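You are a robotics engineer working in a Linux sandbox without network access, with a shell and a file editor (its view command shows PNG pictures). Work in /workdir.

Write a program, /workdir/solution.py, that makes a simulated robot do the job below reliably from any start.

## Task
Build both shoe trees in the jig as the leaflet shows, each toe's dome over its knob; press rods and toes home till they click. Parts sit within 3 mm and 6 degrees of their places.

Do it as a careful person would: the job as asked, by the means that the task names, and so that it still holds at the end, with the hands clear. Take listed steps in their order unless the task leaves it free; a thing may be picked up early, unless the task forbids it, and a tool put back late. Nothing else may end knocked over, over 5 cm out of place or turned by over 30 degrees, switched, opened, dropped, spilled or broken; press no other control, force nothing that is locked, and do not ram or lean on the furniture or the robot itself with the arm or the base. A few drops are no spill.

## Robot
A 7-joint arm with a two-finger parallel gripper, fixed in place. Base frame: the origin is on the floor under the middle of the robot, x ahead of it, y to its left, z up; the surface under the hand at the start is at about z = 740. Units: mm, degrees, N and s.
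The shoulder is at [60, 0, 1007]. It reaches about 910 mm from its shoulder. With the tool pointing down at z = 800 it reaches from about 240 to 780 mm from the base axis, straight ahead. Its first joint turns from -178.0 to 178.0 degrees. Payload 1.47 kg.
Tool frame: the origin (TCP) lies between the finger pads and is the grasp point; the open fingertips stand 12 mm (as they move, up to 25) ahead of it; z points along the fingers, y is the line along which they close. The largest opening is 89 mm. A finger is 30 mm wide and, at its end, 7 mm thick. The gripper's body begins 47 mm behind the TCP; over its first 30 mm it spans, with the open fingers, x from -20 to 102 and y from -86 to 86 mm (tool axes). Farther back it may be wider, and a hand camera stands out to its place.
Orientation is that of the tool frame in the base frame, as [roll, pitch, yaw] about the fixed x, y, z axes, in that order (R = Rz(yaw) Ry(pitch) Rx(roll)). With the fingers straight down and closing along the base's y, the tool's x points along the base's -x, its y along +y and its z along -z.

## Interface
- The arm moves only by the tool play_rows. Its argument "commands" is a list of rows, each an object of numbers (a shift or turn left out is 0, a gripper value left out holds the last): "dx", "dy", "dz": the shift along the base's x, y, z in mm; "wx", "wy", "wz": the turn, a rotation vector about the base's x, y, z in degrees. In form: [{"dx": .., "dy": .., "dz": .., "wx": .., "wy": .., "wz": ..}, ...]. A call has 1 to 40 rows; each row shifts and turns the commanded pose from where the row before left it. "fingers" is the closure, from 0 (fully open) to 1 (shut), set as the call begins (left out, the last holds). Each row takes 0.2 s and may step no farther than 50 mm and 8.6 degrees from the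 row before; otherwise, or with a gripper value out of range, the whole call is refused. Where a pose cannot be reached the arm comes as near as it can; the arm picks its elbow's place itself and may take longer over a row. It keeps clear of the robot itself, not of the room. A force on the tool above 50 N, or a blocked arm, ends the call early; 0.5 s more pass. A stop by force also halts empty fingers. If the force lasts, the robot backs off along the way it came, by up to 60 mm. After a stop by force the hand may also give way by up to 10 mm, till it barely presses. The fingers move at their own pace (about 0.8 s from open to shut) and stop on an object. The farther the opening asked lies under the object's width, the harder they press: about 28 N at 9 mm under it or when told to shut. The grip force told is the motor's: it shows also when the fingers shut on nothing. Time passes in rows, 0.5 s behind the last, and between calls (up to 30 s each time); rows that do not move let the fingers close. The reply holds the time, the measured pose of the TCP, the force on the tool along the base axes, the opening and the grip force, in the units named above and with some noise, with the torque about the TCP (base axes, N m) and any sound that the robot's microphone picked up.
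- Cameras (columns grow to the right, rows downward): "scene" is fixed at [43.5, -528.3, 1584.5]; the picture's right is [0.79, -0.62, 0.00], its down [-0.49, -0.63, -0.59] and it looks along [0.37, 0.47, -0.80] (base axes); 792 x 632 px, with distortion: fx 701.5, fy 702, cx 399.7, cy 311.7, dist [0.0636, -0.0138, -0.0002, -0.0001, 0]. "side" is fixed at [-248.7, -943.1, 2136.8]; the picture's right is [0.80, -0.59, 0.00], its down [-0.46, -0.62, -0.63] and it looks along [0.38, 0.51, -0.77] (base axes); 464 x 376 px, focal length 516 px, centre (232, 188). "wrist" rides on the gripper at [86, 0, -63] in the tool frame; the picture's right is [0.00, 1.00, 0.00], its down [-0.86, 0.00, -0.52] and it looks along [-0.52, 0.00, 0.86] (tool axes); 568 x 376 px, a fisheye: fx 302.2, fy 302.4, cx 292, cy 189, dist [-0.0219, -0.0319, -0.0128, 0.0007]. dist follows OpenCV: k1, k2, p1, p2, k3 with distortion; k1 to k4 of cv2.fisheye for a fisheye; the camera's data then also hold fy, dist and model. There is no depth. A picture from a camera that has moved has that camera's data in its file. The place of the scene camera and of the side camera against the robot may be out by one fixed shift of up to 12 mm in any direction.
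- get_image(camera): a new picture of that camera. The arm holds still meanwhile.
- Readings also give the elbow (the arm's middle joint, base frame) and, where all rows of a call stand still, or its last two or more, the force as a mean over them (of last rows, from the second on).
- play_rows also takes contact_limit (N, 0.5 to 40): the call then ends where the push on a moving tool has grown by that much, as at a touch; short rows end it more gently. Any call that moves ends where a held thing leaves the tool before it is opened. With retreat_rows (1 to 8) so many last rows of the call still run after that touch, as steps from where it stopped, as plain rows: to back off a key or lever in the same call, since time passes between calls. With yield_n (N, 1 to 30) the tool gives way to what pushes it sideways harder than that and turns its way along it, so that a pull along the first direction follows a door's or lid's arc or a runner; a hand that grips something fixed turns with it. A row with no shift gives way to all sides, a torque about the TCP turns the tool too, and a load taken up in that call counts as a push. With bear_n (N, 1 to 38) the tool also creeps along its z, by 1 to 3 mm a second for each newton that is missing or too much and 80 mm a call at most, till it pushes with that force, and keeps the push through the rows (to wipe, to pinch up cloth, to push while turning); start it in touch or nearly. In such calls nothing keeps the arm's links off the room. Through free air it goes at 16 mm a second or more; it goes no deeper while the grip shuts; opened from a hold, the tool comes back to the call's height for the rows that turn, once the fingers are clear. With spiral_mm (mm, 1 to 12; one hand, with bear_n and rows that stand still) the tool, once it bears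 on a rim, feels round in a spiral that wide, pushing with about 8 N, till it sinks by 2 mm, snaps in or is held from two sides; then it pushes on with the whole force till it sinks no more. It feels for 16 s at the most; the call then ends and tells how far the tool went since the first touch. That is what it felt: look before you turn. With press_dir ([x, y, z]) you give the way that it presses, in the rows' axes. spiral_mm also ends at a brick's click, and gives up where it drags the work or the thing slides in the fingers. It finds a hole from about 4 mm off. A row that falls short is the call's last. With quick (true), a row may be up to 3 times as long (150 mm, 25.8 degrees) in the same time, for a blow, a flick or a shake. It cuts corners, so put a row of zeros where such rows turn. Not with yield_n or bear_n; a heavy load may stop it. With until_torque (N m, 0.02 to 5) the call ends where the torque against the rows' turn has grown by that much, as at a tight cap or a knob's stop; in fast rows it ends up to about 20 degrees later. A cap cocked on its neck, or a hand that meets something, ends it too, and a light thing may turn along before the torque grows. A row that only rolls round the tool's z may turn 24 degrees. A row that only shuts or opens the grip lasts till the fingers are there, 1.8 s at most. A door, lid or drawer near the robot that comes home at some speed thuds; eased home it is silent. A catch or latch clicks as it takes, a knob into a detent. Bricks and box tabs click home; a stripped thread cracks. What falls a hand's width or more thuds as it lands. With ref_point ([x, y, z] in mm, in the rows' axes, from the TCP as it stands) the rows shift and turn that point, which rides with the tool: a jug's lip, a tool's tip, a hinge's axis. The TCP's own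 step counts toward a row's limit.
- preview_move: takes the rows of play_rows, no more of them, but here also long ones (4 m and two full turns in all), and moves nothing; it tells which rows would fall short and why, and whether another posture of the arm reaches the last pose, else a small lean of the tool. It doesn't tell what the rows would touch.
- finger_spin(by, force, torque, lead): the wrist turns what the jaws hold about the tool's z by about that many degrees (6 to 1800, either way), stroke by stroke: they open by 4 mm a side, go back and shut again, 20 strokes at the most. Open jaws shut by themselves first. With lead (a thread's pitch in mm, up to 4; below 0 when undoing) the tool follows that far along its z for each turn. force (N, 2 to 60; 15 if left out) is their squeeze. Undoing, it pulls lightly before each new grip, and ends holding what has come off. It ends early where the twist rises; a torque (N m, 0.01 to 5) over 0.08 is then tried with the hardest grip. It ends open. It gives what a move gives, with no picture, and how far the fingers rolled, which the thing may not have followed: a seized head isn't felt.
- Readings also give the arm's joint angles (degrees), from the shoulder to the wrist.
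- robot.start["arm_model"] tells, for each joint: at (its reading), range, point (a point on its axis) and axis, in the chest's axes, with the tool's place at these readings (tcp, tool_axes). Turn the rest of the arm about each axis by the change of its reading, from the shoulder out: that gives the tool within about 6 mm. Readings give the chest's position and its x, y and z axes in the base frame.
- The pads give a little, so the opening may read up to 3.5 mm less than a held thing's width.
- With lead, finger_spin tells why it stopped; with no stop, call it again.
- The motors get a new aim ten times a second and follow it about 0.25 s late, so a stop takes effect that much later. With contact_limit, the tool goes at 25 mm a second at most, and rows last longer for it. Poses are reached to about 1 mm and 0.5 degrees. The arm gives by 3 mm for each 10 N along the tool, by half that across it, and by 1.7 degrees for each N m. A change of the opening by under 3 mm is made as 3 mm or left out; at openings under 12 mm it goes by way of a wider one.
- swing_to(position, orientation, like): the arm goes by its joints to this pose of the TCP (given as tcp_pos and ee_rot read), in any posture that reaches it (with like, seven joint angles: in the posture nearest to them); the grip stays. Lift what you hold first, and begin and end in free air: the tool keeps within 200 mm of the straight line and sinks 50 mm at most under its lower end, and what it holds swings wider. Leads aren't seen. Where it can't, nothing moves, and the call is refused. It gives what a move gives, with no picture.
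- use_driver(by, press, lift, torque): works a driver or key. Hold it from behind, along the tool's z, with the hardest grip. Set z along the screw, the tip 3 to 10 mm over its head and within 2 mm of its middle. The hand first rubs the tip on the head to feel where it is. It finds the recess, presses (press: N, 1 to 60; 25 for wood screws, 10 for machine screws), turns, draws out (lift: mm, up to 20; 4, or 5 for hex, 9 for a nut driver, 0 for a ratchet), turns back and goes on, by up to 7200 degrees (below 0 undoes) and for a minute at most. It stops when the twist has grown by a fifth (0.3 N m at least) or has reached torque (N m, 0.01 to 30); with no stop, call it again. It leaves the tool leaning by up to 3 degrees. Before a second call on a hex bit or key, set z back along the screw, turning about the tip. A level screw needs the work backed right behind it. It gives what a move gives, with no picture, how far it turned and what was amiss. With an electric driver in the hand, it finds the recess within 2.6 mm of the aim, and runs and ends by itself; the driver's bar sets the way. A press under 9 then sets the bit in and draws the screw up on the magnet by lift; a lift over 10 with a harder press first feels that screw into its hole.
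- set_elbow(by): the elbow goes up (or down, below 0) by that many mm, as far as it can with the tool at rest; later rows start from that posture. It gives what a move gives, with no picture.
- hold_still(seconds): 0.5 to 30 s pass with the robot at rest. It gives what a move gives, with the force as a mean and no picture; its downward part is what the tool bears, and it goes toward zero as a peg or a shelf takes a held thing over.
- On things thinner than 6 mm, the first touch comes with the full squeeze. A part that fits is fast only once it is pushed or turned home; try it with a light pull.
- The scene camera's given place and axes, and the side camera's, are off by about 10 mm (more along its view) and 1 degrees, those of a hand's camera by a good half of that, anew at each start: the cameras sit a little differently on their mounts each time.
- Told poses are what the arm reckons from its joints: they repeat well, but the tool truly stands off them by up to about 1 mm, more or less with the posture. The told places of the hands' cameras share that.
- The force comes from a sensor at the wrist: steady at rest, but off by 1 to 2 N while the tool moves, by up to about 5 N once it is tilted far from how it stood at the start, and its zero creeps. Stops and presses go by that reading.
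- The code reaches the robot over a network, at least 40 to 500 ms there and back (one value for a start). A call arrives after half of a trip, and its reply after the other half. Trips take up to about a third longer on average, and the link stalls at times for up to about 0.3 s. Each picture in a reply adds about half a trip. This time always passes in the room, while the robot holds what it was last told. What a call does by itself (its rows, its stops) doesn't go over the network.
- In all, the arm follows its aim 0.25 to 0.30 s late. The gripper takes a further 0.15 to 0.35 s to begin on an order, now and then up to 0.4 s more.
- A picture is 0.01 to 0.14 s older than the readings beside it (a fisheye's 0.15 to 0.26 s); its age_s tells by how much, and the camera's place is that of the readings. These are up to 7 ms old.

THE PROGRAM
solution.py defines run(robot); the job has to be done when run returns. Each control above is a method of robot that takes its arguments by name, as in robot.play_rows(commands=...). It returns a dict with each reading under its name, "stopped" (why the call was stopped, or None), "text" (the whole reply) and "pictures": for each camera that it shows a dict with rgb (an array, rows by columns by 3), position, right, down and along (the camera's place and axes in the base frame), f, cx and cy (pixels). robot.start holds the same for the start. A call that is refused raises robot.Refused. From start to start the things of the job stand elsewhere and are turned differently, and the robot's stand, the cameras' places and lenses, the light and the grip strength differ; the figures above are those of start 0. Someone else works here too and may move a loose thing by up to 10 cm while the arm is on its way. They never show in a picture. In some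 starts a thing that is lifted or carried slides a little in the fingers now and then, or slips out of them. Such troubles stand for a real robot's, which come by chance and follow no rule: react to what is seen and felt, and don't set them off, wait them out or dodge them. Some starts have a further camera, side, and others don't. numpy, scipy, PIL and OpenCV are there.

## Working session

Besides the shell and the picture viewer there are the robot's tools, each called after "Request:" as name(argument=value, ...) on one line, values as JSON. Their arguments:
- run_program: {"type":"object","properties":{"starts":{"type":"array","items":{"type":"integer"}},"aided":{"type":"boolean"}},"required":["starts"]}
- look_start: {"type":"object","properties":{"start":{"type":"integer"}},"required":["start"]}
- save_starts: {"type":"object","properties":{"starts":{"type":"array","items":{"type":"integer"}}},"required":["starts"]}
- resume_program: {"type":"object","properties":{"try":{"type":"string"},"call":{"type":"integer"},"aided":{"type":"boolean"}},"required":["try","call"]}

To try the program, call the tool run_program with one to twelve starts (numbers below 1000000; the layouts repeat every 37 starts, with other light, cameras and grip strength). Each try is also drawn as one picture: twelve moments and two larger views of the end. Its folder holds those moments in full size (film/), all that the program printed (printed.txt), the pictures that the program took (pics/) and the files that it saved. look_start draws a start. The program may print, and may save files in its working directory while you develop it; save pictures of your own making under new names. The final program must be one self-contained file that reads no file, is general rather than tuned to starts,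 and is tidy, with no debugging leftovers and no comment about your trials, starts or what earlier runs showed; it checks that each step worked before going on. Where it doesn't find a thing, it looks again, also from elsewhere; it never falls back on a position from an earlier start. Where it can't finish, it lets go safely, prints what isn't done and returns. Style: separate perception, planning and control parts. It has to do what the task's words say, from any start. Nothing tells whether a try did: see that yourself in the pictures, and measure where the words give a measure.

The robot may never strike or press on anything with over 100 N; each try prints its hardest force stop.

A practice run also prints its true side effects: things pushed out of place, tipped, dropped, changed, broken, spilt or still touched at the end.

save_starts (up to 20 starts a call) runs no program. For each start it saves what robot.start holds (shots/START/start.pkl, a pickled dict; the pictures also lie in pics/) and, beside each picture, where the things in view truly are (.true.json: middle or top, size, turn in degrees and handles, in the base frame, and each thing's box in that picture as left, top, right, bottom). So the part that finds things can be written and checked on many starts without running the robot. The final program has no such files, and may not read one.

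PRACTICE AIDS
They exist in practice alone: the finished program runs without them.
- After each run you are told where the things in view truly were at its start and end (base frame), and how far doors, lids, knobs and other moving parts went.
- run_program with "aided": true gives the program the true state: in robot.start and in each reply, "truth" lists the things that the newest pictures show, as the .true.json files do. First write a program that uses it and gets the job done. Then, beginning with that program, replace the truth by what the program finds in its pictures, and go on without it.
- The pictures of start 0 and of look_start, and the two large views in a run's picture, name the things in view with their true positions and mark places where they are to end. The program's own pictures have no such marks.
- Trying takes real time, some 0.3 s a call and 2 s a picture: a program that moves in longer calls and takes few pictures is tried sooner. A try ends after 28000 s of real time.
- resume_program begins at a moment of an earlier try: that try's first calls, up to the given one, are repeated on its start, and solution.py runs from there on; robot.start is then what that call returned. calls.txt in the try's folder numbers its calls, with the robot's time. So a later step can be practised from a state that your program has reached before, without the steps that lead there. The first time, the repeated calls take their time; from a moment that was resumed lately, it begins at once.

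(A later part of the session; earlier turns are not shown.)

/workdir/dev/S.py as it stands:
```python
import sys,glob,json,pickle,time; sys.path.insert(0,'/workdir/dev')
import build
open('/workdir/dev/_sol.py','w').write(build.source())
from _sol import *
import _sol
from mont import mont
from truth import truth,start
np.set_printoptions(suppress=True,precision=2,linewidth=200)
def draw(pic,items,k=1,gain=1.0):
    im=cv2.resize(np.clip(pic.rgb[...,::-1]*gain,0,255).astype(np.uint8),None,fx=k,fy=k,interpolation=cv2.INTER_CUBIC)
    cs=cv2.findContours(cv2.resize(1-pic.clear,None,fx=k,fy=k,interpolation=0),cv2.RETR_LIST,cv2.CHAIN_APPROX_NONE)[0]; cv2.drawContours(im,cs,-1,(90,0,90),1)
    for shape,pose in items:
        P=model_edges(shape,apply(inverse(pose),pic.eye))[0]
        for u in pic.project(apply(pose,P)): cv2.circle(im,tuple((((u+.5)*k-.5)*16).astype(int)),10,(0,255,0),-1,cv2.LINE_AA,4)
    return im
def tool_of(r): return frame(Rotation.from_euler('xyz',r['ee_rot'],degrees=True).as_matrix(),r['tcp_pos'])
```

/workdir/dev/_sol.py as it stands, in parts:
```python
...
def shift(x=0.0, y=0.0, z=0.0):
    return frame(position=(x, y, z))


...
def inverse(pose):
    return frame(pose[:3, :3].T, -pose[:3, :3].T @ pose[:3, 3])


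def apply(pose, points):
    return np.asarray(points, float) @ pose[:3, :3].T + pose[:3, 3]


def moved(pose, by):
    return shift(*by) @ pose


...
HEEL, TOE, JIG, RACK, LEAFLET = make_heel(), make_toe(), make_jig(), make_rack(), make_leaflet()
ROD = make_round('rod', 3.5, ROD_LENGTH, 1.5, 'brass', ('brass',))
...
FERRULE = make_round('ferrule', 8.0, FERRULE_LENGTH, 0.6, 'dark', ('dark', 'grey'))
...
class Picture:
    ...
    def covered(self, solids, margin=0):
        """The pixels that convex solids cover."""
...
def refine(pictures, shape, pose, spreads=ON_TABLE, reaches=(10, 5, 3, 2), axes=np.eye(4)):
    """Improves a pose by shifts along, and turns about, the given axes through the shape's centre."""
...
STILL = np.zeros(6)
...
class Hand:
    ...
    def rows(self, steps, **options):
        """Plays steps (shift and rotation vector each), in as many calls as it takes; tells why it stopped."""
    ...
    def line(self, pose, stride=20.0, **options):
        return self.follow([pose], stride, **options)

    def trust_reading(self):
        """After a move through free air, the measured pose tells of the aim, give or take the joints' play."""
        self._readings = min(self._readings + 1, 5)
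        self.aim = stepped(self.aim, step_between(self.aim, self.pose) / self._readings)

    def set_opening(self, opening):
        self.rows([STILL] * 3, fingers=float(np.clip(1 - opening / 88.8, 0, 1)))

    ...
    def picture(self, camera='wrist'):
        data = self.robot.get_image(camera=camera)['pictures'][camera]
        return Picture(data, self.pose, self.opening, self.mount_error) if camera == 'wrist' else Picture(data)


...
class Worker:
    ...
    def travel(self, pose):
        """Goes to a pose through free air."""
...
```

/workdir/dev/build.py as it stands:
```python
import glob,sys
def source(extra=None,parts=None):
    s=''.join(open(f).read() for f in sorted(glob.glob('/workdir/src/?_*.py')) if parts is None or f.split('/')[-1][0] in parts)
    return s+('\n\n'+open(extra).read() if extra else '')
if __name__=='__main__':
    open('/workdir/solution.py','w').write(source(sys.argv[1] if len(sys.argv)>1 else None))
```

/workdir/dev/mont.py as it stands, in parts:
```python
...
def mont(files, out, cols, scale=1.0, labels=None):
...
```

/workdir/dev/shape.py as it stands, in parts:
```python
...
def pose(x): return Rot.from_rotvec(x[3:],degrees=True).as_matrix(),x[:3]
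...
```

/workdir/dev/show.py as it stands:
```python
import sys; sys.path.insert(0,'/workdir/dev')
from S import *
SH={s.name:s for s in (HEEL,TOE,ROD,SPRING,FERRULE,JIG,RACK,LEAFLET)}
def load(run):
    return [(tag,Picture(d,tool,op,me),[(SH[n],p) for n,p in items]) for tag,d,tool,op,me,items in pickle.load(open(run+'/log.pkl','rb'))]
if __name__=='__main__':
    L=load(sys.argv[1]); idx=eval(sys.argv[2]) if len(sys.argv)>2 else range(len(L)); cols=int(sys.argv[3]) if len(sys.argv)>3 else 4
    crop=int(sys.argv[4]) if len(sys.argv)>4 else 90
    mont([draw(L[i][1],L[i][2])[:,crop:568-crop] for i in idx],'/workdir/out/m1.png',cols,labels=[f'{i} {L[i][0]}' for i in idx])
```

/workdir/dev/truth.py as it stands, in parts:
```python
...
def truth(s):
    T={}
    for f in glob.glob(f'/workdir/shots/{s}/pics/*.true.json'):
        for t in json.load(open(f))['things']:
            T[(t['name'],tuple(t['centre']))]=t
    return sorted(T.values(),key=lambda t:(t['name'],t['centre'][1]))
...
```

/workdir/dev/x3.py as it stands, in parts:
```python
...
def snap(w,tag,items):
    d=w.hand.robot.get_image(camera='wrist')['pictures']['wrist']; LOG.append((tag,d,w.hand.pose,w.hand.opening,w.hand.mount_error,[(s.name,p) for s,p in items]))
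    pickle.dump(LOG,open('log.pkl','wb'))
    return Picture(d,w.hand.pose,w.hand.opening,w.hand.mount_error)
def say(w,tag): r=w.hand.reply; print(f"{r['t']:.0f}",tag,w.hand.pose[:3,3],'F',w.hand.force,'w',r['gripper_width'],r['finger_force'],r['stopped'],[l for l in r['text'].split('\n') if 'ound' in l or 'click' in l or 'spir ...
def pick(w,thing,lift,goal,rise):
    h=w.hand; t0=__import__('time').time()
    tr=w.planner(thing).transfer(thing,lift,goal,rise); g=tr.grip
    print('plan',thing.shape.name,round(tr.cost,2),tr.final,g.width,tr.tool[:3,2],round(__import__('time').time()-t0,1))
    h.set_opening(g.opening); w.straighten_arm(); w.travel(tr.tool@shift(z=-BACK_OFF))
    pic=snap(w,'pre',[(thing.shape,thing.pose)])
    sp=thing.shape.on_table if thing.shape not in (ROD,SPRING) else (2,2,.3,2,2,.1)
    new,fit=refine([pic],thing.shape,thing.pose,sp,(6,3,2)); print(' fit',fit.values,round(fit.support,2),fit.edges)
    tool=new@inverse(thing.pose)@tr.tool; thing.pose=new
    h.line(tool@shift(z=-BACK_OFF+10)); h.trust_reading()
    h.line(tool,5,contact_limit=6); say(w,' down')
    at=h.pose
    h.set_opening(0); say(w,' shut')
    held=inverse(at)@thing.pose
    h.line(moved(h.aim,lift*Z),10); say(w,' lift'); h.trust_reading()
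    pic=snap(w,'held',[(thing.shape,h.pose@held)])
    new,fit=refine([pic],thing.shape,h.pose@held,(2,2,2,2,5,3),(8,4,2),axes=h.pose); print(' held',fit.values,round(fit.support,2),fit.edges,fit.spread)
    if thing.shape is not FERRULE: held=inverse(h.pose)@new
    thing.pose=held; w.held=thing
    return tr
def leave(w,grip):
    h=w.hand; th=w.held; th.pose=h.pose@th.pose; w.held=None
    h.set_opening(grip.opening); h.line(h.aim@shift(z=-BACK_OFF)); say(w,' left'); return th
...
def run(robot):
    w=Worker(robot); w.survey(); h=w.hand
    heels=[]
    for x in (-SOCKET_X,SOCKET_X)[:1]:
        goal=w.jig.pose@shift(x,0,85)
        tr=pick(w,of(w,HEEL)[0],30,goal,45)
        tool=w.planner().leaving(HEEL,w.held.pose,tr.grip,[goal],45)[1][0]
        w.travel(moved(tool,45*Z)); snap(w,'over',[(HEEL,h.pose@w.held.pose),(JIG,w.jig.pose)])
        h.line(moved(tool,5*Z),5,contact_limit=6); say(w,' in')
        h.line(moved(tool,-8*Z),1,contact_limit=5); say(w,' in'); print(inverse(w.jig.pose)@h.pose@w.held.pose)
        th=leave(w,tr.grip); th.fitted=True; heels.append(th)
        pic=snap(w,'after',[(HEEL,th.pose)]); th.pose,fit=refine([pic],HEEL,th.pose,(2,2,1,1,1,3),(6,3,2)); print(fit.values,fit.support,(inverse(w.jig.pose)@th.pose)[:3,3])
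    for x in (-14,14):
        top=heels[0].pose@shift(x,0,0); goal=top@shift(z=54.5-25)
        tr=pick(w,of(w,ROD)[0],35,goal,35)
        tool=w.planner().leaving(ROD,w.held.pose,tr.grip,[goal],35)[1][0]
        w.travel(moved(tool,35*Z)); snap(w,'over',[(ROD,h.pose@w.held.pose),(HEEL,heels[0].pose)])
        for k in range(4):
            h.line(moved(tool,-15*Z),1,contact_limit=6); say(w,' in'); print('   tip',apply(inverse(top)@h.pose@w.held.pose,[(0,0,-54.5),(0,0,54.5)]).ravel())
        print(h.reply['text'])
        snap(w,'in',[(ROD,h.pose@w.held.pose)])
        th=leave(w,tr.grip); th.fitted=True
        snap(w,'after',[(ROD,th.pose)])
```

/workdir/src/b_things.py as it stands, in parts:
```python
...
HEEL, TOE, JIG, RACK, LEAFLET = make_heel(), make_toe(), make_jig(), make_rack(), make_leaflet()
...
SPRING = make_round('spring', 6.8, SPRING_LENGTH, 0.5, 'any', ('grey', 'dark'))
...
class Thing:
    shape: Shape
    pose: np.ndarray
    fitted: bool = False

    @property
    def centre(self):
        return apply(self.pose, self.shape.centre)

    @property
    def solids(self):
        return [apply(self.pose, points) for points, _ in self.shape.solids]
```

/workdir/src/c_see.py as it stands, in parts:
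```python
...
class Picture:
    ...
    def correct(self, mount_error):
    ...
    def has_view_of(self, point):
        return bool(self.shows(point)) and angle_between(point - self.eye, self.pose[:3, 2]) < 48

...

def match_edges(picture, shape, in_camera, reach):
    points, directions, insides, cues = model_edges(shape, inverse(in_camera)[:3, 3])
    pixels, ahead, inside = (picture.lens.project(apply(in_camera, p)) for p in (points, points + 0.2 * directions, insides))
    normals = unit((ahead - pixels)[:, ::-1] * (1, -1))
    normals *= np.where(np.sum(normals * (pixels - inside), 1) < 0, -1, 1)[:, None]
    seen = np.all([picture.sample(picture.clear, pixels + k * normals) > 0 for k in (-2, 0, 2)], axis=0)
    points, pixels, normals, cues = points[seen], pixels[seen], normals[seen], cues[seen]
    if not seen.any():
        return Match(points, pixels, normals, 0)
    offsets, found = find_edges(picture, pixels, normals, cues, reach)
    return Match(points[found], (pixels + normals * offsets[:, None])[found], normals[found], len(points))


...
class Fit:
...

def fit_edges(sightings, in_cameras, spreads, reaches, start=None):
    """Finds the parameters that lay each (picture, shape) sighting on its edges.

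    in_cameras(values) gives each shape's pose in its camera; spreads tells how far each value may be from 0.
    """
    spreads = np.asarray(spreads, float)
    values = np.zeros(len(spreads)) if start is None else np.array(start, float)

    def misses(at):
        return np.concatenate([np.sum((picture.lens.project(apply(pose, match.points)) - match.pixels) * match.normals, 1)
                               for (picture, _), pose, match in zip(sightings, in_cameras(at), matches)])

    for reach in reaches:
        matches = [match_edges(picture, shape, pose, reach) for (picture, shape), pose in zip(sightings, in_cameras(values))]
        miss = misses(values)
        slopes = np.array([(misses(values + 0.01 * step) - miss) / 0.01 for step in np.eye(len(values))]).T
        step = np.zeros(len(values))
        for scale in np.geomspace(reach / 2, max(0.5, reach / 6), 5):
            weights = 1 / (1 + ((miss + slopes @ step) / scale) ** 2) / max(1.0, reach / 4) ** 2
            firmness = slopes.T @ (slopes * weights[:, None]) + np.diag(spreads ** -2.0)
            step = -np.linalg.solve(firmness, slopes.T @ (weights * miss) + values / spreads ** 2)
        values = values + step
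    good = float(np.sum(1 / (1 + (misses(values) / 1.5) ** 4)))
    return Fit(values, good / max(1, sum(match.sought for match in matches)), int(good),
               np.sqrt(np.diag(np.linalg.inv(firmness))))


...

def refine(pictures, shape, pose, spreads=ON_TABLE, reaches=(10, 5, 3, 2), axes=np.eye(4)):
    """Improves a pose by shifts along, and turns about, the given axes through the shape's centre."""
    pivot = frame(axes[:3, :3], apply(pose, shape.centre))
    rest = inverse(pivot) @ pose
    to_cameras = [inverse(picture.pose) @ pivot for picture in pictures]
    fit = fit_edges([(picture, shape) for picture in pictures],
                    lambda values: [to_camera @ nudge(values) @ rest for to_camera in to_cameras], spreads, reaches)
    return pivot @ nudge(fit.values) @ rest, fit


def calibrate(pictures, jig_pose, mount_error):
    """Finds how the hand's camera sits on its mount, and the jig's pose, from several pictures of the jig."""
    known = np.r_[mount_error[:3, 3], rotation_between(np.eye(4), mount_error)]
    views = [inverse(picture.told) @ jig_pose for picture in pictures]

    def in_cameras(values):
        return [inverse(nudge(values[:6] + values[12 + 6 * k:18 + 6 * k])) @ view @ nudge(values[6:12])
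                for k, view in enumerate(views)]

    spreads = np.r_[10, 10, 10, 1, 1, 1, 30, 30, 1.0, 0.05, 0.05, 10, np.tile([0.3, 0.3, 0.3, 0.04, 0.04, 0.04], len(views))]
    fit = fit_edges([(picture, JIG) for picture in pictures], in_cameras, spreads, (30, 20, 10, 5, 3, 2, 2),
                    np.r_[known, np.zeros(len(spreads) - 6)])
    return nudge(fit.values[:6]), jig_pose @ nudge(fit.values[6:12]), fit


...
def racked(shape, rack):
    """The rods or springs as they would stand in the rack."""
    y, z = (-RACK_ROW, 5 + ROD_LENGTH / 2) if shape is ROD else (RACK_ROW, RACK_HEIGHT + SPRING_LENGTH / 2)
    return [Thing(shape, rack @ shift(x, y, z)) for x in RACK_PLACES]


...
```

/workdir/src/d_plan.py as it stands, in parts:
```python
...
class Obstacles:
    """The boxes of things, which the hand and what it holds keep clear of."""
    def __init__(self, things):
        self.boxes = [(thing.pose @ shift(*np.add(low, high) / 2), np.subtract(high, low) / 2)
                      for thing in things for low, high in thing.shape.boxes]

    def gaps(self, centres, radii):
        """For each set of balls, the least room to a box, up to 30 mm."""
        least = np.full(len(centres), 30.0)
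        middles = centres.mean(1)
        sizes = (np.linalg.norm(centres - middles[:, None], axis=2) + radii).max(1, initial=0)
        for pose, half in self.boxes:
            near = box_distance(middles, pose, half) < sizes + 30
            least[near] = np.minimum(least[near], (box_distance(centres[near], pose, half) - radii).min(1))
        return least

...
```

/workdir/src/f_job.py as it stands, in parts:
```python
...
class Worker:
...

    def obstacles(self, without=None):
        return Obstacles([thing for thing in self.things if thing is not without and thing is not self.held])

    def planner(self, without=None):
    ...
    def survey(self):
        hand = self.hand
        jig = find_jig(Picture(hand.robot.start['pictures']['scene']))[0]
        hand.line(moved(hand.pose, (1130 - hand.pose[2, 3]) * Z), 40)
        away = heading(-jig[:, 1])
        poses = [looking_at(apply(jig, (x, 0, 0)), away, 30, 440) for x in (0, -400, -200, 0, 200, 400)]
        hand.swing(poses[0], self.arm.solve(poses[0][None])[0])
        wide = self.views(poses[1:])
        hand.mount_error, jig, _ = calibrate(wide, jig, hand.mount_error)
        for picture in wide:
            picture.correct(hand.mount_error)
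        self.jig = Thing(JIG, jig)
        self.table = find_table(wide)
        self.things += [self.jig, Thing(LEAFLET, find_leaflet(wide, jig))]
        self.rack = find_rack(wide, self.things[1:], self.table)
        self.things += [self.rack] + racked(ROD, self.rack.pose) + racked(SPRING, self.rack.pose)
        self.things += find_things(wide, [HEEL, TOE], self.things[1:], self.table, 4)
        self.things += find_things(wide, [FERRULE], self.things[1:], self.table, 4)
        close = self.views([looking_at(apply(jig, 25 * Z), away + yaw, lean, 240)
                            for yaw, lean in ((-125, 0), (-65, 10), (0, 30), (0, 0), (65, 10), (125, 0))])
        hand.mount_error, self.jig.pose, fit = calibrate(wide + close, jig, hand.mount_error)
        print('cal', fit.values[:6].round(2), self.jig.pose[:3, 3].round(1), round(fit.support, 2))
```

View /workdir/out/m1.png

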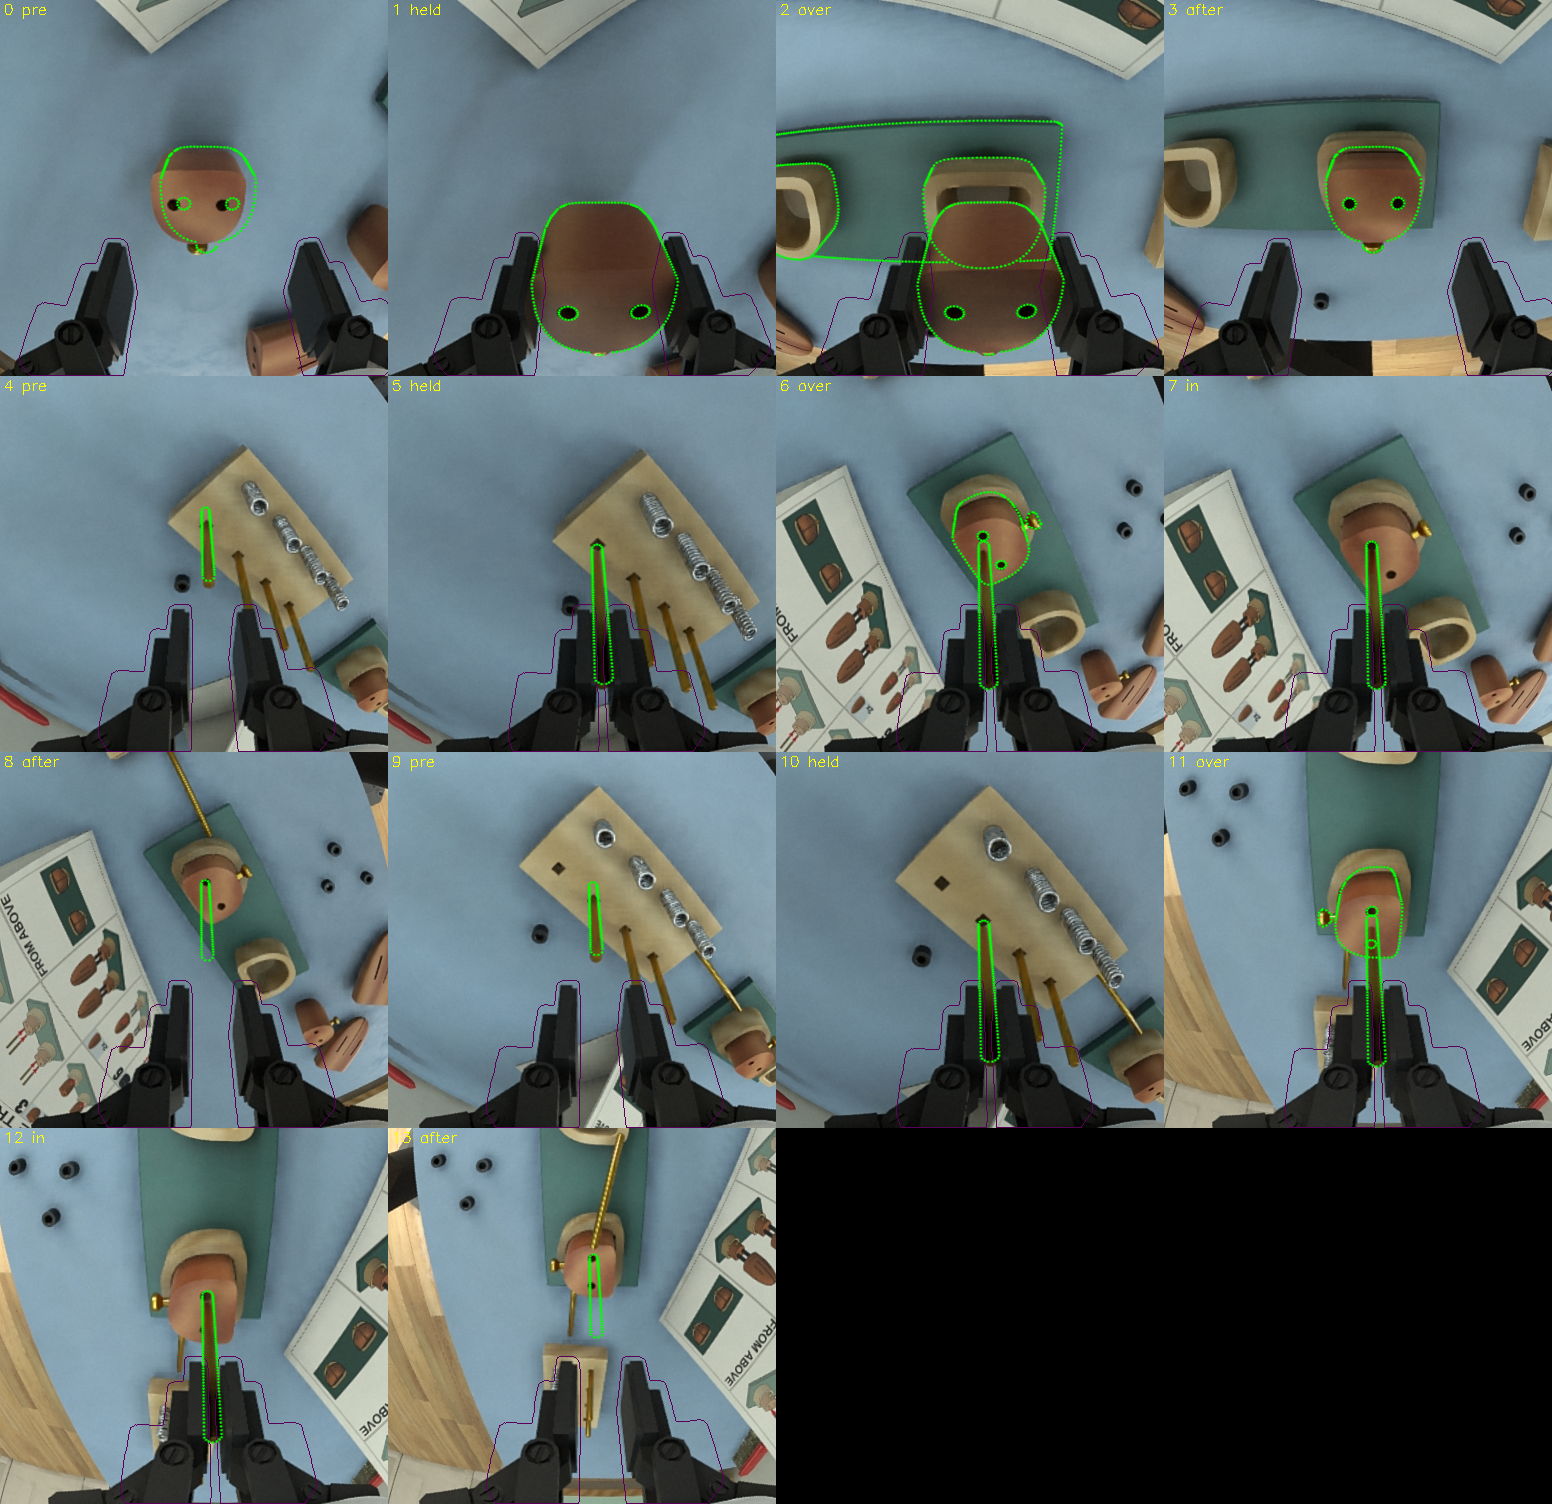

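```bash
cd /workdir && python3 - <<'E'
import sys; sys.path.insert(0,'dev')
from show import *
L=load('runs/009_start4')
ims=[]
for i in (4,5,6,7,11,12):
    im=np.clip(L[i][1].rgb[...,::-1]*1.5,0,255).astype(np.uint8)[120:330,250:335]
    ims.append(cv2.resize(im,None,fx=3.4,fy=3.4,interpolation=cv2.INTER_CUBIC))
mont(ims,'out/m1.png',6)
print({(t['name'],t['tilt']) for s in range(37) for t in truth(s)})
E
```

```text
{('spring ferrule', 0), ('toe block', 0), ('coil spring', 0), ('toe block', 103), ('heel block', 0), ('brass rod', 0)}
```

View /workdir/out/m1.png

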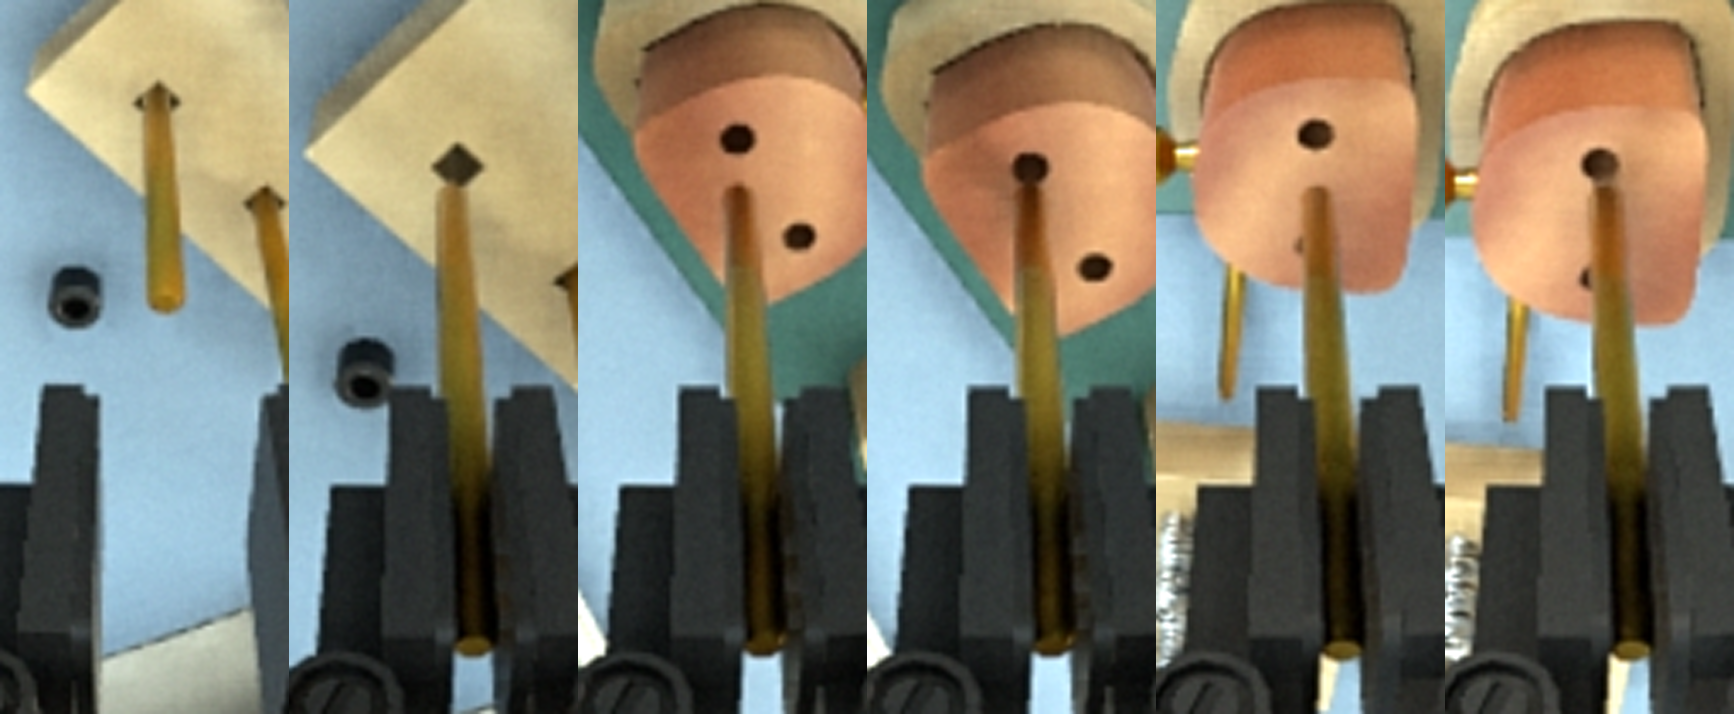

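```bash
cd /workdir && python3 - <<'E'
p='dev/x3.py'; s=open(p).read()
s=s.replace("if thing.shape is not FERRULE: held=","if thing.shape in (HEEL,TOE): held=")
s=s.replace("r['stopped'],[l for l in r['text'].split('\\n') if 'ound' in l or 'click' in l or 'spiral' in l or 'felt' in l])","(r['stopped'] or '')[:60],{k:v for k,v in r.items() if k not in robot_keys})")
s=s.replace("LOG=[]","LOG=[]; robot_keys=('t','tcp_pos','ee_rot','ft_force','torque','gripper_width','finger_force','joint angles','elbow','stopped','text','pictures','chest position','chest axes',\"joints allow a turn about the tool's z of\")")
a=s.index("        w.travel(moved(tool,35*Z))")
s=s[:a]+'''        w.travel(moved(tool,40*Z)); pic=snap(w,'over',[(ROD,h.pose@w.held.pose),(HEEL,heels[0].pose)])
        pic.clear[pic.covered([apply(h.pose@w.held.pose,ROD.points)],4)]=0
        new,fit=refine([pic],HEEL,heels[0].pose,(2,2,.2,.2,.2,2),(4,2)); print(fit.values,fit.support); tool=new@inverse(heels[0].pose)@tool; heels[0].pose=new; top=new@shift(x,0,0)
        h.line(moved(tool,28*Z),5); h.trust_reading()
        for lim in (6,6,12,20,30,40):
            h.line(moved(tool,-15*Z),1,contact_limit=lim); say(w,' in%d'%lim); print('   tip',apply(inverse(top)@h.pose@w.held.pose,[(0,0,-54.5),(0,0,54.5)]).ravel(),[l for l in h.reply['text'].split('\\n') if ':' not in l or 'ound' in l])
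        snap(w,'in',[(ROD,h.pose@w.held.pose)])
        th=leave(w,tr.grip); th.fitted=True
        snap(w,'after',[(ROD,th.pose)])
'''
open(p,'w').write(s)
E
python3 dev/build.py dev/x3.py
```

```text
(no output)
```

Request:
run_program(starts=[4])

```text
start 4: the program ran to its end; ended at 201 s after 86 calls; force stops 0; side effects: none; picture: runs/010_start4/film.png
truly, at the start (base frame, mm): heel block middle [208.0, 518.0, 775.0], turned -43.0 degrees; coil spring middle [538.0, 172.0, 790.0], turned 131.0 degrees; spring ferrule middle [680.0, 185.0, 746.0], turned -17.0 degrees; coil spring middle [564.0, 142.0, 790.0], turned 131.0 degrees; spring ferrule middle [237.0, 287.0, 746.0], turned 175.0 degrees; heel block middle [288.0, 679.0, 775.0], turned -101.0 degrees; coil spring middle [590.0, 112.0, 790.0], turned 131.0 degrees; spring ferrule middle [302.0, 269.0, 746.0], turned -54.0 degrees; coil spring middle [617.0, 82.0, 790.0], turned 131.0 degrees; spring ferrule middle [289.0, 318.0, 746.0], turned -62.0 degrees; brass rod middle [574.0, 204.0, 799.0], turned 131.0 degrees; brass rod middle [600.0, 174.0, 799.0], turned 131.0 degrees; toe block middle [132.0, 405.0, 755.0], turned 11.0 degrees; brass rod middle [626.0, 144.0, 799.0], turned 131.0 degrees; brass rod middle [653.0, 114.0, 799.0], turned 131.0 degrees; toe block middle [86.0, 593.0, 755.0], turned -5.0 degrees
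truly, at the end (base frame, mm): heel block middle [208.0, 518.0, 775.0], turned -43.0 degrees; coil spring middle [537.0, 172.0, 790.0], turned 131.0 degrees; spring ferrule middle [680.0, 185.0, 746.0], turned -17.0 degrees; coil spring middle [564.0, 142.0, 790.0], turned 131.0 degrees; spring ferrule middle [237.0, 287.0, 746.0], turned 175.0 degrees; heel block middle [436.0, 329.0, 791.0], turned -44.0 degrees; coil spring middle [590.0, 112.0, 790.0], turned 131.0 degrees; spring ferrule middle [302.0, 269.0, 746.0], turned -54.0 degrees; coil spring middle [617.0, 82.0, 790.0], turned 131.0 degrees; spring ferrule middle [289.0, 318.0, 746.0], turned -62.0 degrees; brass rod middle [574.0, 204.0, 799.0], turned 131.0 degrees; brass rod middle [600.0, 174.0, 799.0], turned 131.0 degrees; toe block middle [132.0, 405.0, 755.0], turned 11.0 degrees; brass rod middle [592.0, 273.0, 744.0], turned -114.0 degrees; brass rod middle [380.0, 338.0, 759.0], turned 12.0 degrees; toe block middle [86.0, 593.0, 755.0], turned -5.0 degrees
pped in row 15': "the force on the tool changed by as much as was asked; the commanded pose now lies on the row's line, as far along as the tool got"}
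   tip [  0.4  -1.   -0.1   0.4  -0.8 108.9] []
133  in30 [455.6 328.4 906.2] F [-4.4 -5.7 25. ] w 6.9 27.9  {}
   tip [ -1.3  -2.1 -25.   -0.5  -2.1  84. ] []
137  in40 [453.6 328.5 890.7] F [-6.  -3.7 24.6] w 6.9 27.5  {}
   tip [  0.7  -1.  -40.5   0.9  -0.9  68.5] []
142  left [452.3 327.  950.2] F [-0.4  0.2 -0.3] w 20.1 0.0  {}
plan rod 0.65 True 7 [ 0.  0. -1.] 0.1
 fit [-0.6  2.8  0.  -1.4 -0.1  0. ] 0.75 64
158  down [625.8 143.  850.6] F [ 0.  -0.4  0.2] w 20.1 0.0  {}
160  shut [625.9 143.  850.8] F [-0.1 -0.4  0.2] w 6.9 27.4  {'mean force': [0.03, -0.33, 0.08]}
162  lift [625.5 142.9 885.8] F [ 0.1  0.1 -0.3] w 6.9 27.9  {}
 held [-0.1  0.3  1.8  0.4  3.8  0.3] 0.84 59 [1.3 0.2 1.3 0.4 0.9 3. ]
[-0.3 -1.4  0.1 -0.1 -0.2  2.7] 0.8968398908555308
173  in6 [431.5 346.2 931.8] F [ 0.2  0.1 -0.1] w 6.9 28.1 stopped in row 9: the force on the tool changed by as much a {'stopped in row 9': "the force on the tool changed by as much as was asked; the commanded pose now lies on the row's line, as far along as the tool got"}
   tip [ -0.    0.3   0.2  -0.1  -0.3 109.2] []
175  in6 [431.2 346.3 931.8] F [ 0.2 -0.2  0.3] w 6.9 27.4 stopped in row 6: the force on the tool changed by as much a {'stopped in row 6': "the force on the tool changed by as much as was asked; the commanded pose now lies on the row's line, as far along as the tool got"}
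   tip [  0.3   0.3   0.2   0.2  -0.2 109.2] []
178  in12 [431.2 346.9 931.9] F [-0.3 -0.2  0.9] w 6.9 27.5 stopped in row 10: the force on the tool changed by as much  {'stopped in row 10': "the force on the tool changed by as much as was asked; the commanded pose now lies on the row's line, as far along as the tool got"}
   tip [  0.7   0.    0.3   0.6  -0.6 109.3] []
182  in20 [431.1 346.5 931.4] F [0.3 0.3 0.4] w 6.9 27.9 stopped in row 15: the force on the tool changed by as much  {'stopped in row 15': "the force on the tool changed by as much as was asked; the commanded pose now lies on the row's line, as far along as the tool got"}
   tip [  0.7  -0.6  -0.2   0.4  -0.2 108.8] []
192  in30 [434.  345.6 905.9] F [-3.4 -5.8 24.8] w 6.9 28.0  {}
   tip [ -2.   -2.  -25.7  -2.3  -1.9  83.3] []
196  in40 [432.2 346.1 891.2] F [-1.3 -5.3 25. ] w 6.9 27.6  {}
   tip [ -1.1  -2.1 -40.4  -0.5  -1.2  68.6] []
201  left [428.1 346.5 949.9] F [-0.3  0.3  0. ] w 20.1 0.1  {}
```

```bash
cd /workdir && sed 's/stopped in row \([0-9]*\): the force on the tool changed.*/STOP\1/' runs/010_start4/printed.txt | sed -n '15,36p' | cut -c1-140; python3 - <<'E'
import sys; sys.path.insert(0,'dev')
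from show import *
L=load('runs/010_start4')
ims=[]
for i in (4,5,6,7,9,10,11,12):
    im=draw(L[i][1],L[i][2],3,1.5)[360:1050,760:990]
    ims.append(im)
mont(ims,'out/m1.png',8)
E
```

```text
[-0.4 -0.3 -0.2 -0.5  0.4  0.1] 0.8793328377638991 [-74.4  -0.7  84.9]
plan rod 0.0 True 7 [ 0.  0. -1.] 0.1
 fit [-0.5  2.2  0.  -0.6 -0.4  0. ] 0.71 61
96  down [651.9 112.1 850.3] F [ 0.1 -0.3  0.2] w 20.1 0.1  {}
98  shut [651.9 112.1 850.5] F [-0.1 -0.1  0.2] w 6.9 27.5  {'mean force': [-0.1, -0.1, 0.22]}
100  lift [651.7 111.  885.6] F [ 0.1 -0.1 -0.5] w 6.9 27.7  {}
 held [-0.8  0.7  1.2 -0.1  4.   0.4] 0.84 58 [1.3 0.2 1.4 0.4 0.9 3. ]
[ 0.   0.  -0.   0.  -0.1 -0.5] 0.9424590590848193
114  in6 [453.4 328.2 931.3] F [-0.3 -0.1  0.8] w 6.9 28.1 STOP8
   tip [  0.9  -0.2   0.1   0.9  -0.  109.1] []
116  in6 [453.7 328.3 931.3] F [-0.5 -0.4  0.3] w 6.9 27.2 STOP7
   tip [  0.7  -0.5   0.1   0.7  -0.3 109.1] []
119  in12 [453.6 327.9 931.3] F [-0.3 -0.8 -0.1] w 6.9 27.5 STOP10
   tip [  0.5  -0.1   0.1   0.5   0.  109.1] []
123  in20 [454.3 328.4 931.1] F [-0.2  0.   0.9] w 6.9 27.6 STOP15
   tip [  0.4  -1.   -0.1   0.4  -0.8 108.9] []
133  in30 [455.6 328.4 906.2] F [-4.4 -5.7 25. ] w 6.9 27.9  {}
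   tip [ -1.3  -2.1 -25.   -0.5  -2.1  84. ] []
137  in40 [453.6 328.5 890.7] F [-6.  -3.7 24.6] w 6.9 27.5  {}
   tip [  0.7  -1.  -40.5   0.9  -0.9  68.5] []
142  left [452.3 327.  950.2] F [-0.4  0.2 -0.3] w 20.1 0.0  {}
plan rod 0.65 True 7 [ 0.  0. -1.] 0.1
```

View /workdir/out/m1.png

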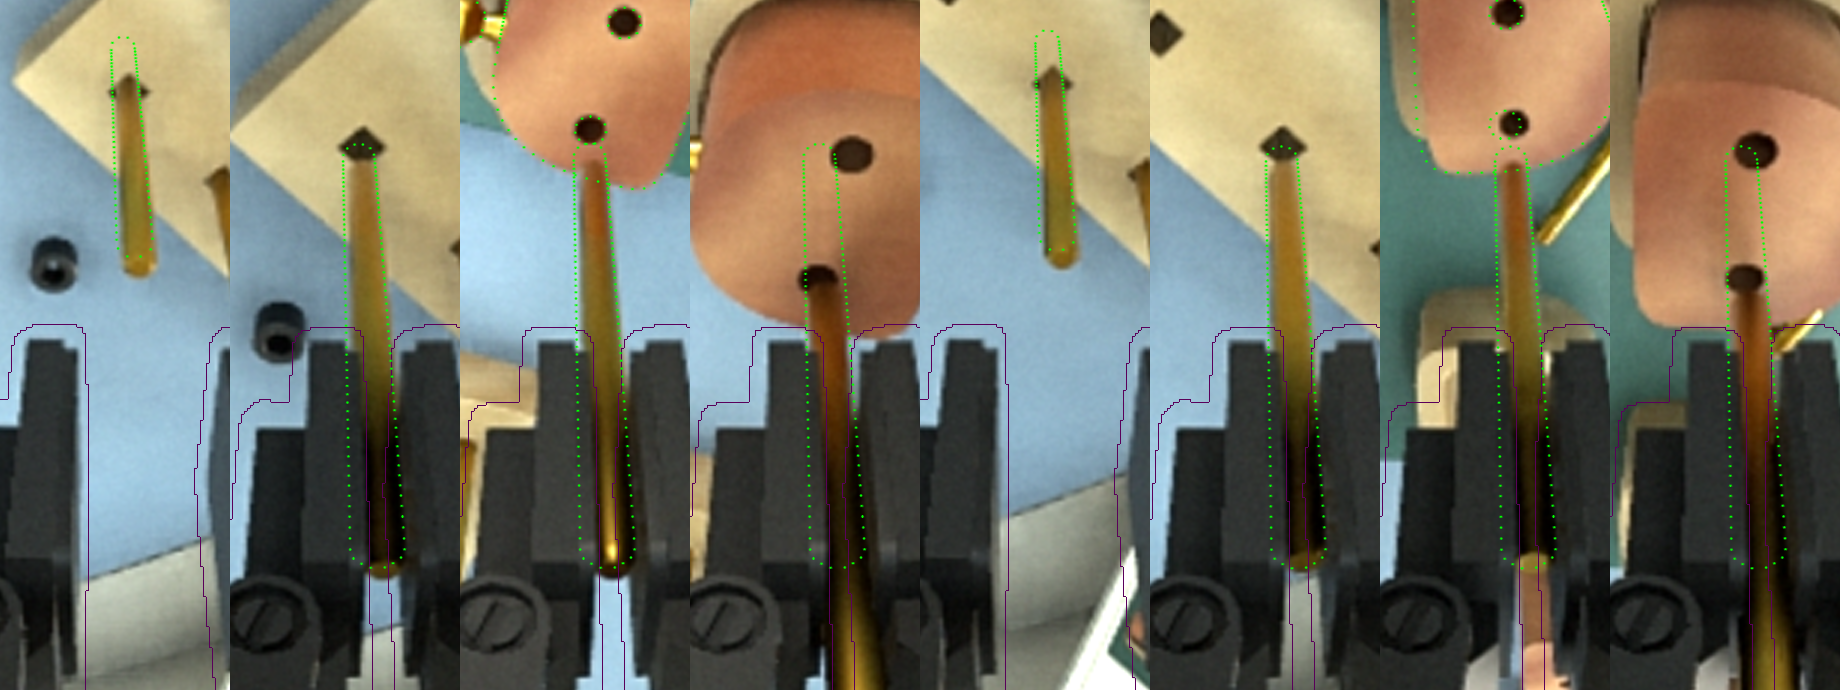

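```bash
cd /workdir && python3 - <<'E'
p='src/c_see.py'; s=open(p).read()
s=s.replace('''def match_edges(picture, shape, in_camera, reach):
''','''def blocked(eye, points, things):
    """Which points are hidden from the eye by the boxes of things."""
    hidden = np.zeros(len(points), bool)
    for pose, half in (box for thing in things for box in thing.boxes):
        start, ends = apply(inverse(pose), eye), apply(inverse(pose), points)
        crossings = (np.array([-half, half])[:, None] - start) / (ends - start + 1e-9)
        enter, leave = crossings.min(0).max(1), crossings.max(0).min(1)
        hidden |= (enter < leave) & (enter < 1) & (leave > 0)
    return hidden


def match_edges(picture, shape, in_camera, reach, others=()):
''')
s=s.replace('''    points, pixels, normals, cues = points[seen]''','''    seen &= ~blocked(picture.eye, apply(picture.pose @ in_camera, points), others)
    points, pixels, normals, cues = points[seen]''')
s=s.replace("def fit_edges(sightings, in_cameras, spreads, reaches, start=None):","def fit_edges(sightings, in_cameras, spreads, reaches, start=None, others=()):")
s=s.replace("matches = [match_edges(picture, shape, pose, reach) for","matches = [match_edges(picture, shape, pose, reach, others)\n                   for")
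s=s.replace("reaches=(10, 5, 3, 2), axes=np.eye(4)):","reaches=(10, 5, 3, 2), others=(), axes=np.eye(4)):")
s=s.replace("for to_camera in to_cameras], spreads, reaches)","for to_camera in to_cameras],\n                    spreads, reaches, others=others)")
s=s.replace('''def fit_edges(sightings, in_cameras''','''def fit_edges(pictures, shape, in_cameras''')
s=s.replace('''lay each (picture, shape) sighting on its edges.

    in_cameras(values) gives each shape's pose in its camera;''','''lay a shape on its edges in each picture.

    in_cameras(values) gives the shape's pose in each camera;''')
s=s.replace("for (picture, _), pose, match in zip(sightings, in_cameras(at), matches)","for picture, pose, match in zip(pictures, in_cameras(at), matches)")
s=s.replace("\n                   for (picture, shape), pose in zip(sightings, in_cameras(values))]"," for picture, pose in zip(pictures, in_cameras(values))]")
s=s.replace("fit_edges([(picture, shape) for picture in pictures],\n                    lambda","fit_edges(pictures, shape, lambda")
s=s.replace("fit_edges([(picture, JIG) for picture in pictures], in_cameras","fit_edges(pictures, JIG, in_cameras")
open(p,'w').write(s)
p='src/b_things.py'; s=open(p).read()
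s+='''
    @property
    def boxes(self):
        """Each box as the pose of its middle and its half sizes."""
        return [(self.pose @ shift(*np.add(low, high) / 2), np.subtract(high, low) / 2) for low, high in self.shape.boxes]
'''
open(p,'w').write(s)
p='src/d_plan.py'; s=open(p).read()
a=s.index("        self.boxes = [(thing.pose"); b=s.index("    def gaps(")
s=s[:a]+"        self.boxes = [box for thing in things for box in thing.boxes]\n\n"+s[b:]
open(p,'w').write(s)
p='src/f_job.py'; s=open(p).read()
s=s.replace("self.things += [self.rack] + racked(ROD, self.rack.pose) + racked(SPRING, self.rack.pose)","self.things += [self.rack] + racked(ROD, self.rack.pose) + racked(SPRING, self.rack.pose)\n        first = self.rack.pose")
s+='''        for picture in wide + close:
            picture.correct(hand.mount_error)
        for thing in self.things[3:]:
            if thing.shape in (ROD, SPRING):
                thing.pose = self.rack.pose @ inverse(first) @ thing.pose
            else:
                views = [picture for picture in wide + close if picture.has_view_of(thing.centre)]
                thing.pose = refine(views, thing.shape, thing.pose, thing.shape.on_table, (8, 4, 2), self.others(thing))[0]
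'''
s=s.replace('''    def obstacles(self, without=None):
        return Obstacles([thing for thing in self.things if thing is not without and thing is not self.held])
''','''    def others(self, without=None):
        return [thing for thing in self.things if thing is not without and thing is not self.held]

    def obstacles(self, without=None):
        return Obstacles(self.others(without))
''')
open(p,'w').write(s)
p='dev/x3.py'; s=open(p).read()
s=s.replace("refine([pic],thing.shape,thing.pose,sp,(6,3,2))","refine([pic],thing.shape,thing.pose,sp,(6,3,2),w.others(thing))").replace("(2,2,.3,2,2,.1)","(2,2,.3,.3,.3,.1)")
s=s.replace("(2,2,1,1,1,3),(6,3,2))","(2,2,1,1,1,3),(6,3,2),w.others(th))").replace("(2,2,.2,.2,.2,2),(4,2))","(2,2,.2,.2,.2,2),(4,2),w.others(heels[0]))")
s=s.replace("if k not in robot_keys}","if k not in robot_keys and 'stopped' not in k}").replace("(r['stopped'] or '')[:60]","(r['stopped'] or '').replace('the force on the tool changed by as much as was asked; the commanded pose now lies on the row\\'s line, as far along as the tool got','TOUCH')")
a=s.index("        for lim in (6,6,12"); b=s.index("        snap(w,'in'")
s=s[:a]+'''        def tip(): r=apply(inverse(top)@h.pose@w.held.pose,[(0,0,-54.5),(0,0,54.5)]).ravel(); print('   tip',r); return r[2]
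        h.line(moved(tool,-15*Z),1,contact_limit=6); say(w,' in')
        if tip()>-2:
            h.rows([STILL]*5,bear_n=10,spiral_mm=4,press_dir=[0,0,-1]); say(w,' spiral'); tip()
        for lim in (6,12,20):
            h.line(moved(tool,-15*Z),1,contact_limit=lim); say(w,' in%d'%lim); tip()
'''+s[b:]
s+='''        if x==-14:
            pass
        h.set_opening(0); P=moved(h.aim,(0,0,0)); P[:3,3]=th.pose[:3,3]+(54.5+24+12)*Z
        h.line(P); h.line(moved(P,-30*Z),1,contact_limit=5); say(w,' touch'); print('   ',apply(inverse(top)@h.pose,(0,0,24)))
        for lim in (15,25,38):
            h.line(moved(P,-50*Z),1,contact_limit=lim); say(w,' press%d'%lim); print('   ',apply(inverse(top)@h.pose,(0,0,24)))
        h.line(moved(P,50*Z)); snap(w,'pressed',[(ROD,th.pose)])
'''
open(p,'w').write(s)
E
python3 dev/build.py dev/x3.py
```

```text
(no output)
```

Request:
run_program(starts=[4])

```text
start 4: the program ran to its end; ended at 238 s after 97 calls; force stops 0; side effects: none; picture: runs/011_start4/film.png
truly, at the start (base frame, mm): heel block middle [208.0, 518.0, 775.0], turned -43.0 degrees; coil spring middle [538.0, 172.0, 790.0], turned 131.0 degrees; spring ferrule middle [680.0, 185.0, 746.0], turned -17.0 degrees; coil spring middle [564.0, 142.0, 790.0], turned 131.0 degrees; spring ferrule middle [237.0, 287.0, 746.0], turned 175.0 degrees; heel block middle [288.0, 679.0, 775.0], turned -101.0 degrees; coil spring middle [590.0, 112.0, 790.0], turned 131.0 degrees; spring ferrule middle [302.0, 269.0, 746.0], turned -54.0 degrees; coil spring middle [617.0, 82.0, 790.0], turned 131.0 degrees; spring ferrule middle [289.0, 318.0, 746.0], turned -62.0 degrees; brass rod middle [574.0, 204.0, 799.0], turned 131.0 degrees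; brass rod middle [600.0, 174.0, 799.0], turned 131.0 degrees; toe block middle [132.0, 405.0, 755.0], turned 11.0 degrees; brass rod middle [626.0, 144.0, 799.0], turned 131.0 degrees; brass rod middle [653.0, 114.0, 799.0], turned 131.0 degrees; toe block middle [86.0, 593.0, 755.0], turned -5.0 degrees
truly, at the end (base frame, mm): heel block middle [208.0, 518.0, 775.0], turned -43.0 degrees; coil spring middle [537.0, 172.0, 790.0], turned 131.0 degrees; spring ferrule middle [680.0, 185.0, 746.0], turned -17.0 degrees; coil spring middle [564.0, 142.0, 790.0], turned 131.0 degrees; spring ferrule middle [237.0, 287.0, 746.0], turned 175.0 degrees; heel block middle [435.0, 329.0, 791.0], turned -45.0 degrees; coil spring middle [590.0, 112.0, 790.0], turned 131.0 degrees; spring ferrule middle [302.0, 269.0, 746.0], turned -54.0 degrees; coil spring middle [617.0, 82.0, 790.0], turned 131.0 degrees; spring ferrule middle [289.0, 318.0, 746.0], turned -62.0 degrees; brass rod middle [573.0, 204.0, 799.0], turned 131.0 degrees; brass rod middle [600.0, 174.0, 799.0], turned 131.0 degrees; toe block middle [132.0, 405.0, 755.0], turned 11.0 degrees; brass rod middle [432.0, 346.0, 855.0], turned 0.0 degrees; brass rod middle [452.0, 326.0, 855.0], turned 14.0 degrees; toe block middle [86.0, 593.0, 755.0], turned -5.0 degrees
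7.4] F [-0.4 -0.4  0.4] w 6.9 28.2 stopped in row 34: TOUCH {}
   tip [  0.1  -1.  -24.7   0.2  -0.6  84.3]
122  in6 [452.4 327.2 907.4] F [-0.6 -0.2  0.8] w 6.9 27.9 stopped in row 6: TOUCH {}
   tip [ -0.   -1.1 -24.7   0.1  -0.7  84.3]
125  in12 [452.4 327.  906.4] F [-0.5  0.2  1.1] w 6.9 27.6 stopped in row 11: TOUCH {'heard': 'snap'}
   tip [  0.1  -0.3 -25.7  -0.   -0.6  83.3]
129  in20 [452.4 327.  906.2] F [-0.3 -0.4  0.9] w 6.9 27.7 stopped in row 16: TOUCH {}
   tip [ -0.1  -0.4 -25.9  -0.   -0.6  83.1]
134  left [451.5 327.4 980.8] F [-0.1 -0.3 -0.1] w 20.1 0.1  {}
141  touch [452.  326.  933.3] F [ 0.  -0.2  1.1] w 0.0 22.1 stopped in row 16: TOUCH {}
    [ 0.   0.5 84. ]
145  press15 [454.7 327.4 933.3] F [-0.1 -0.2  1.3] w 0.0 22.0 stopped in row 14: TOUCH {}
    [-0.9 -2.8 84. ]
150  press25 [457.1 329.5 933.8] F [-0.5 -0.6  2.2] w 0.0 22.5 stopped in row 21: TOUCH {}
    [-1.1 -6.3 84.5]
157  press38 [462.  332.  933.9] F [ 0.  -0.7  3. ] w 0.0 22.2 stopped in row 32: TOUCH {}
    [ -2.7 -12.   84.7]
plan rod 0.52 True 7 [ 0.  0. -1.] 0.1
 fit [ 0.1 -0.1 -0.   0.   0.   0. ] 0.97 66
175  down [626.3 143.3 850.1] F [0.4 0.3 0. ] w 20.1 0.0  {}
177  shut [626.4 143.4 850.3] F [0.5 0.1 0.1] w 6.9 28.2  {'mean force': [0.36, 0.13, -0.03]}
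179  lift [626.3 143.4 885.1] F [0.4 0.2 0.2] w 6.9 27.5  {}
 held [-1.4 -0.1  0.3 -0.4 -0.8 -1. ] 0.95 63 [1.3 0.2 1.3 0.3 0.8 2.9]
[-0.2 -0.2 -0.   0.  -0.  -0. ] 0.9632580340107233
199  in [432.8 346.3 906.6] F [0.  0.6 1.1] w 6.9 27.4 stopped in row 34: TOUCH {}
   tip [ -0.1  -0.6 -24.4   0.1  -0.7  84.6]
201  in6 [433.1 346.4 906.6] F [-0.2  0.4  1.2] w 6.9 28.1 stopped in row 6: TOUCH {}
   tip [ -0.2  -0.8 -24.4  -0.1  -1.   84.6]
204  in12 [433.1 347.  905.6] F [-0.3  0.1  0.5] w 6.9 27.7 stopped in row 11: TOUCH {'heard': 'snap'}
   tip [  0.2  -1.3 -25.4   0.4  -1.4  83.6]
208  in20 [432.9 347.  905.2] F [-0.3  0.1 -0.6] w 6.9 27.4 stopped in row 16: TOUCH {}
   tip [  0.5  -1.7 -25.8   0.5  -1.3  83.2]
212  left [433.  347.2 979.9] F [ 0.4  0.  -0.2] w 20.1 0.1  {}
220  touch [434.1 347.7 933.7] F [0.3 0.2 1. ] w 0.0 22.7 stopped in row 17: TOUCH {}
    [ 0.2 -2.3 84.4]
224  press15 [433.9 347.9 933.7] F [0.4 0.1 0.6] w 0.0 22.6 stopped in row 13: TOUCH {}
    [ 0.5 -2.3 84.4]
228  press25 [435.2 350.1 933.9] F [ 0.1 -0.1  1.2] w 0.0 22.9 stopped in row 20: TOUCH {}
    [ 1.1 -5.2 84.6]
235  press38 [438.9 353.9 934.3] F [0.2 0.  2.1] w 0.0 23.2 stopped in row 29: TOUCH {}
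    [  1.2 -10.9  85.1]
```

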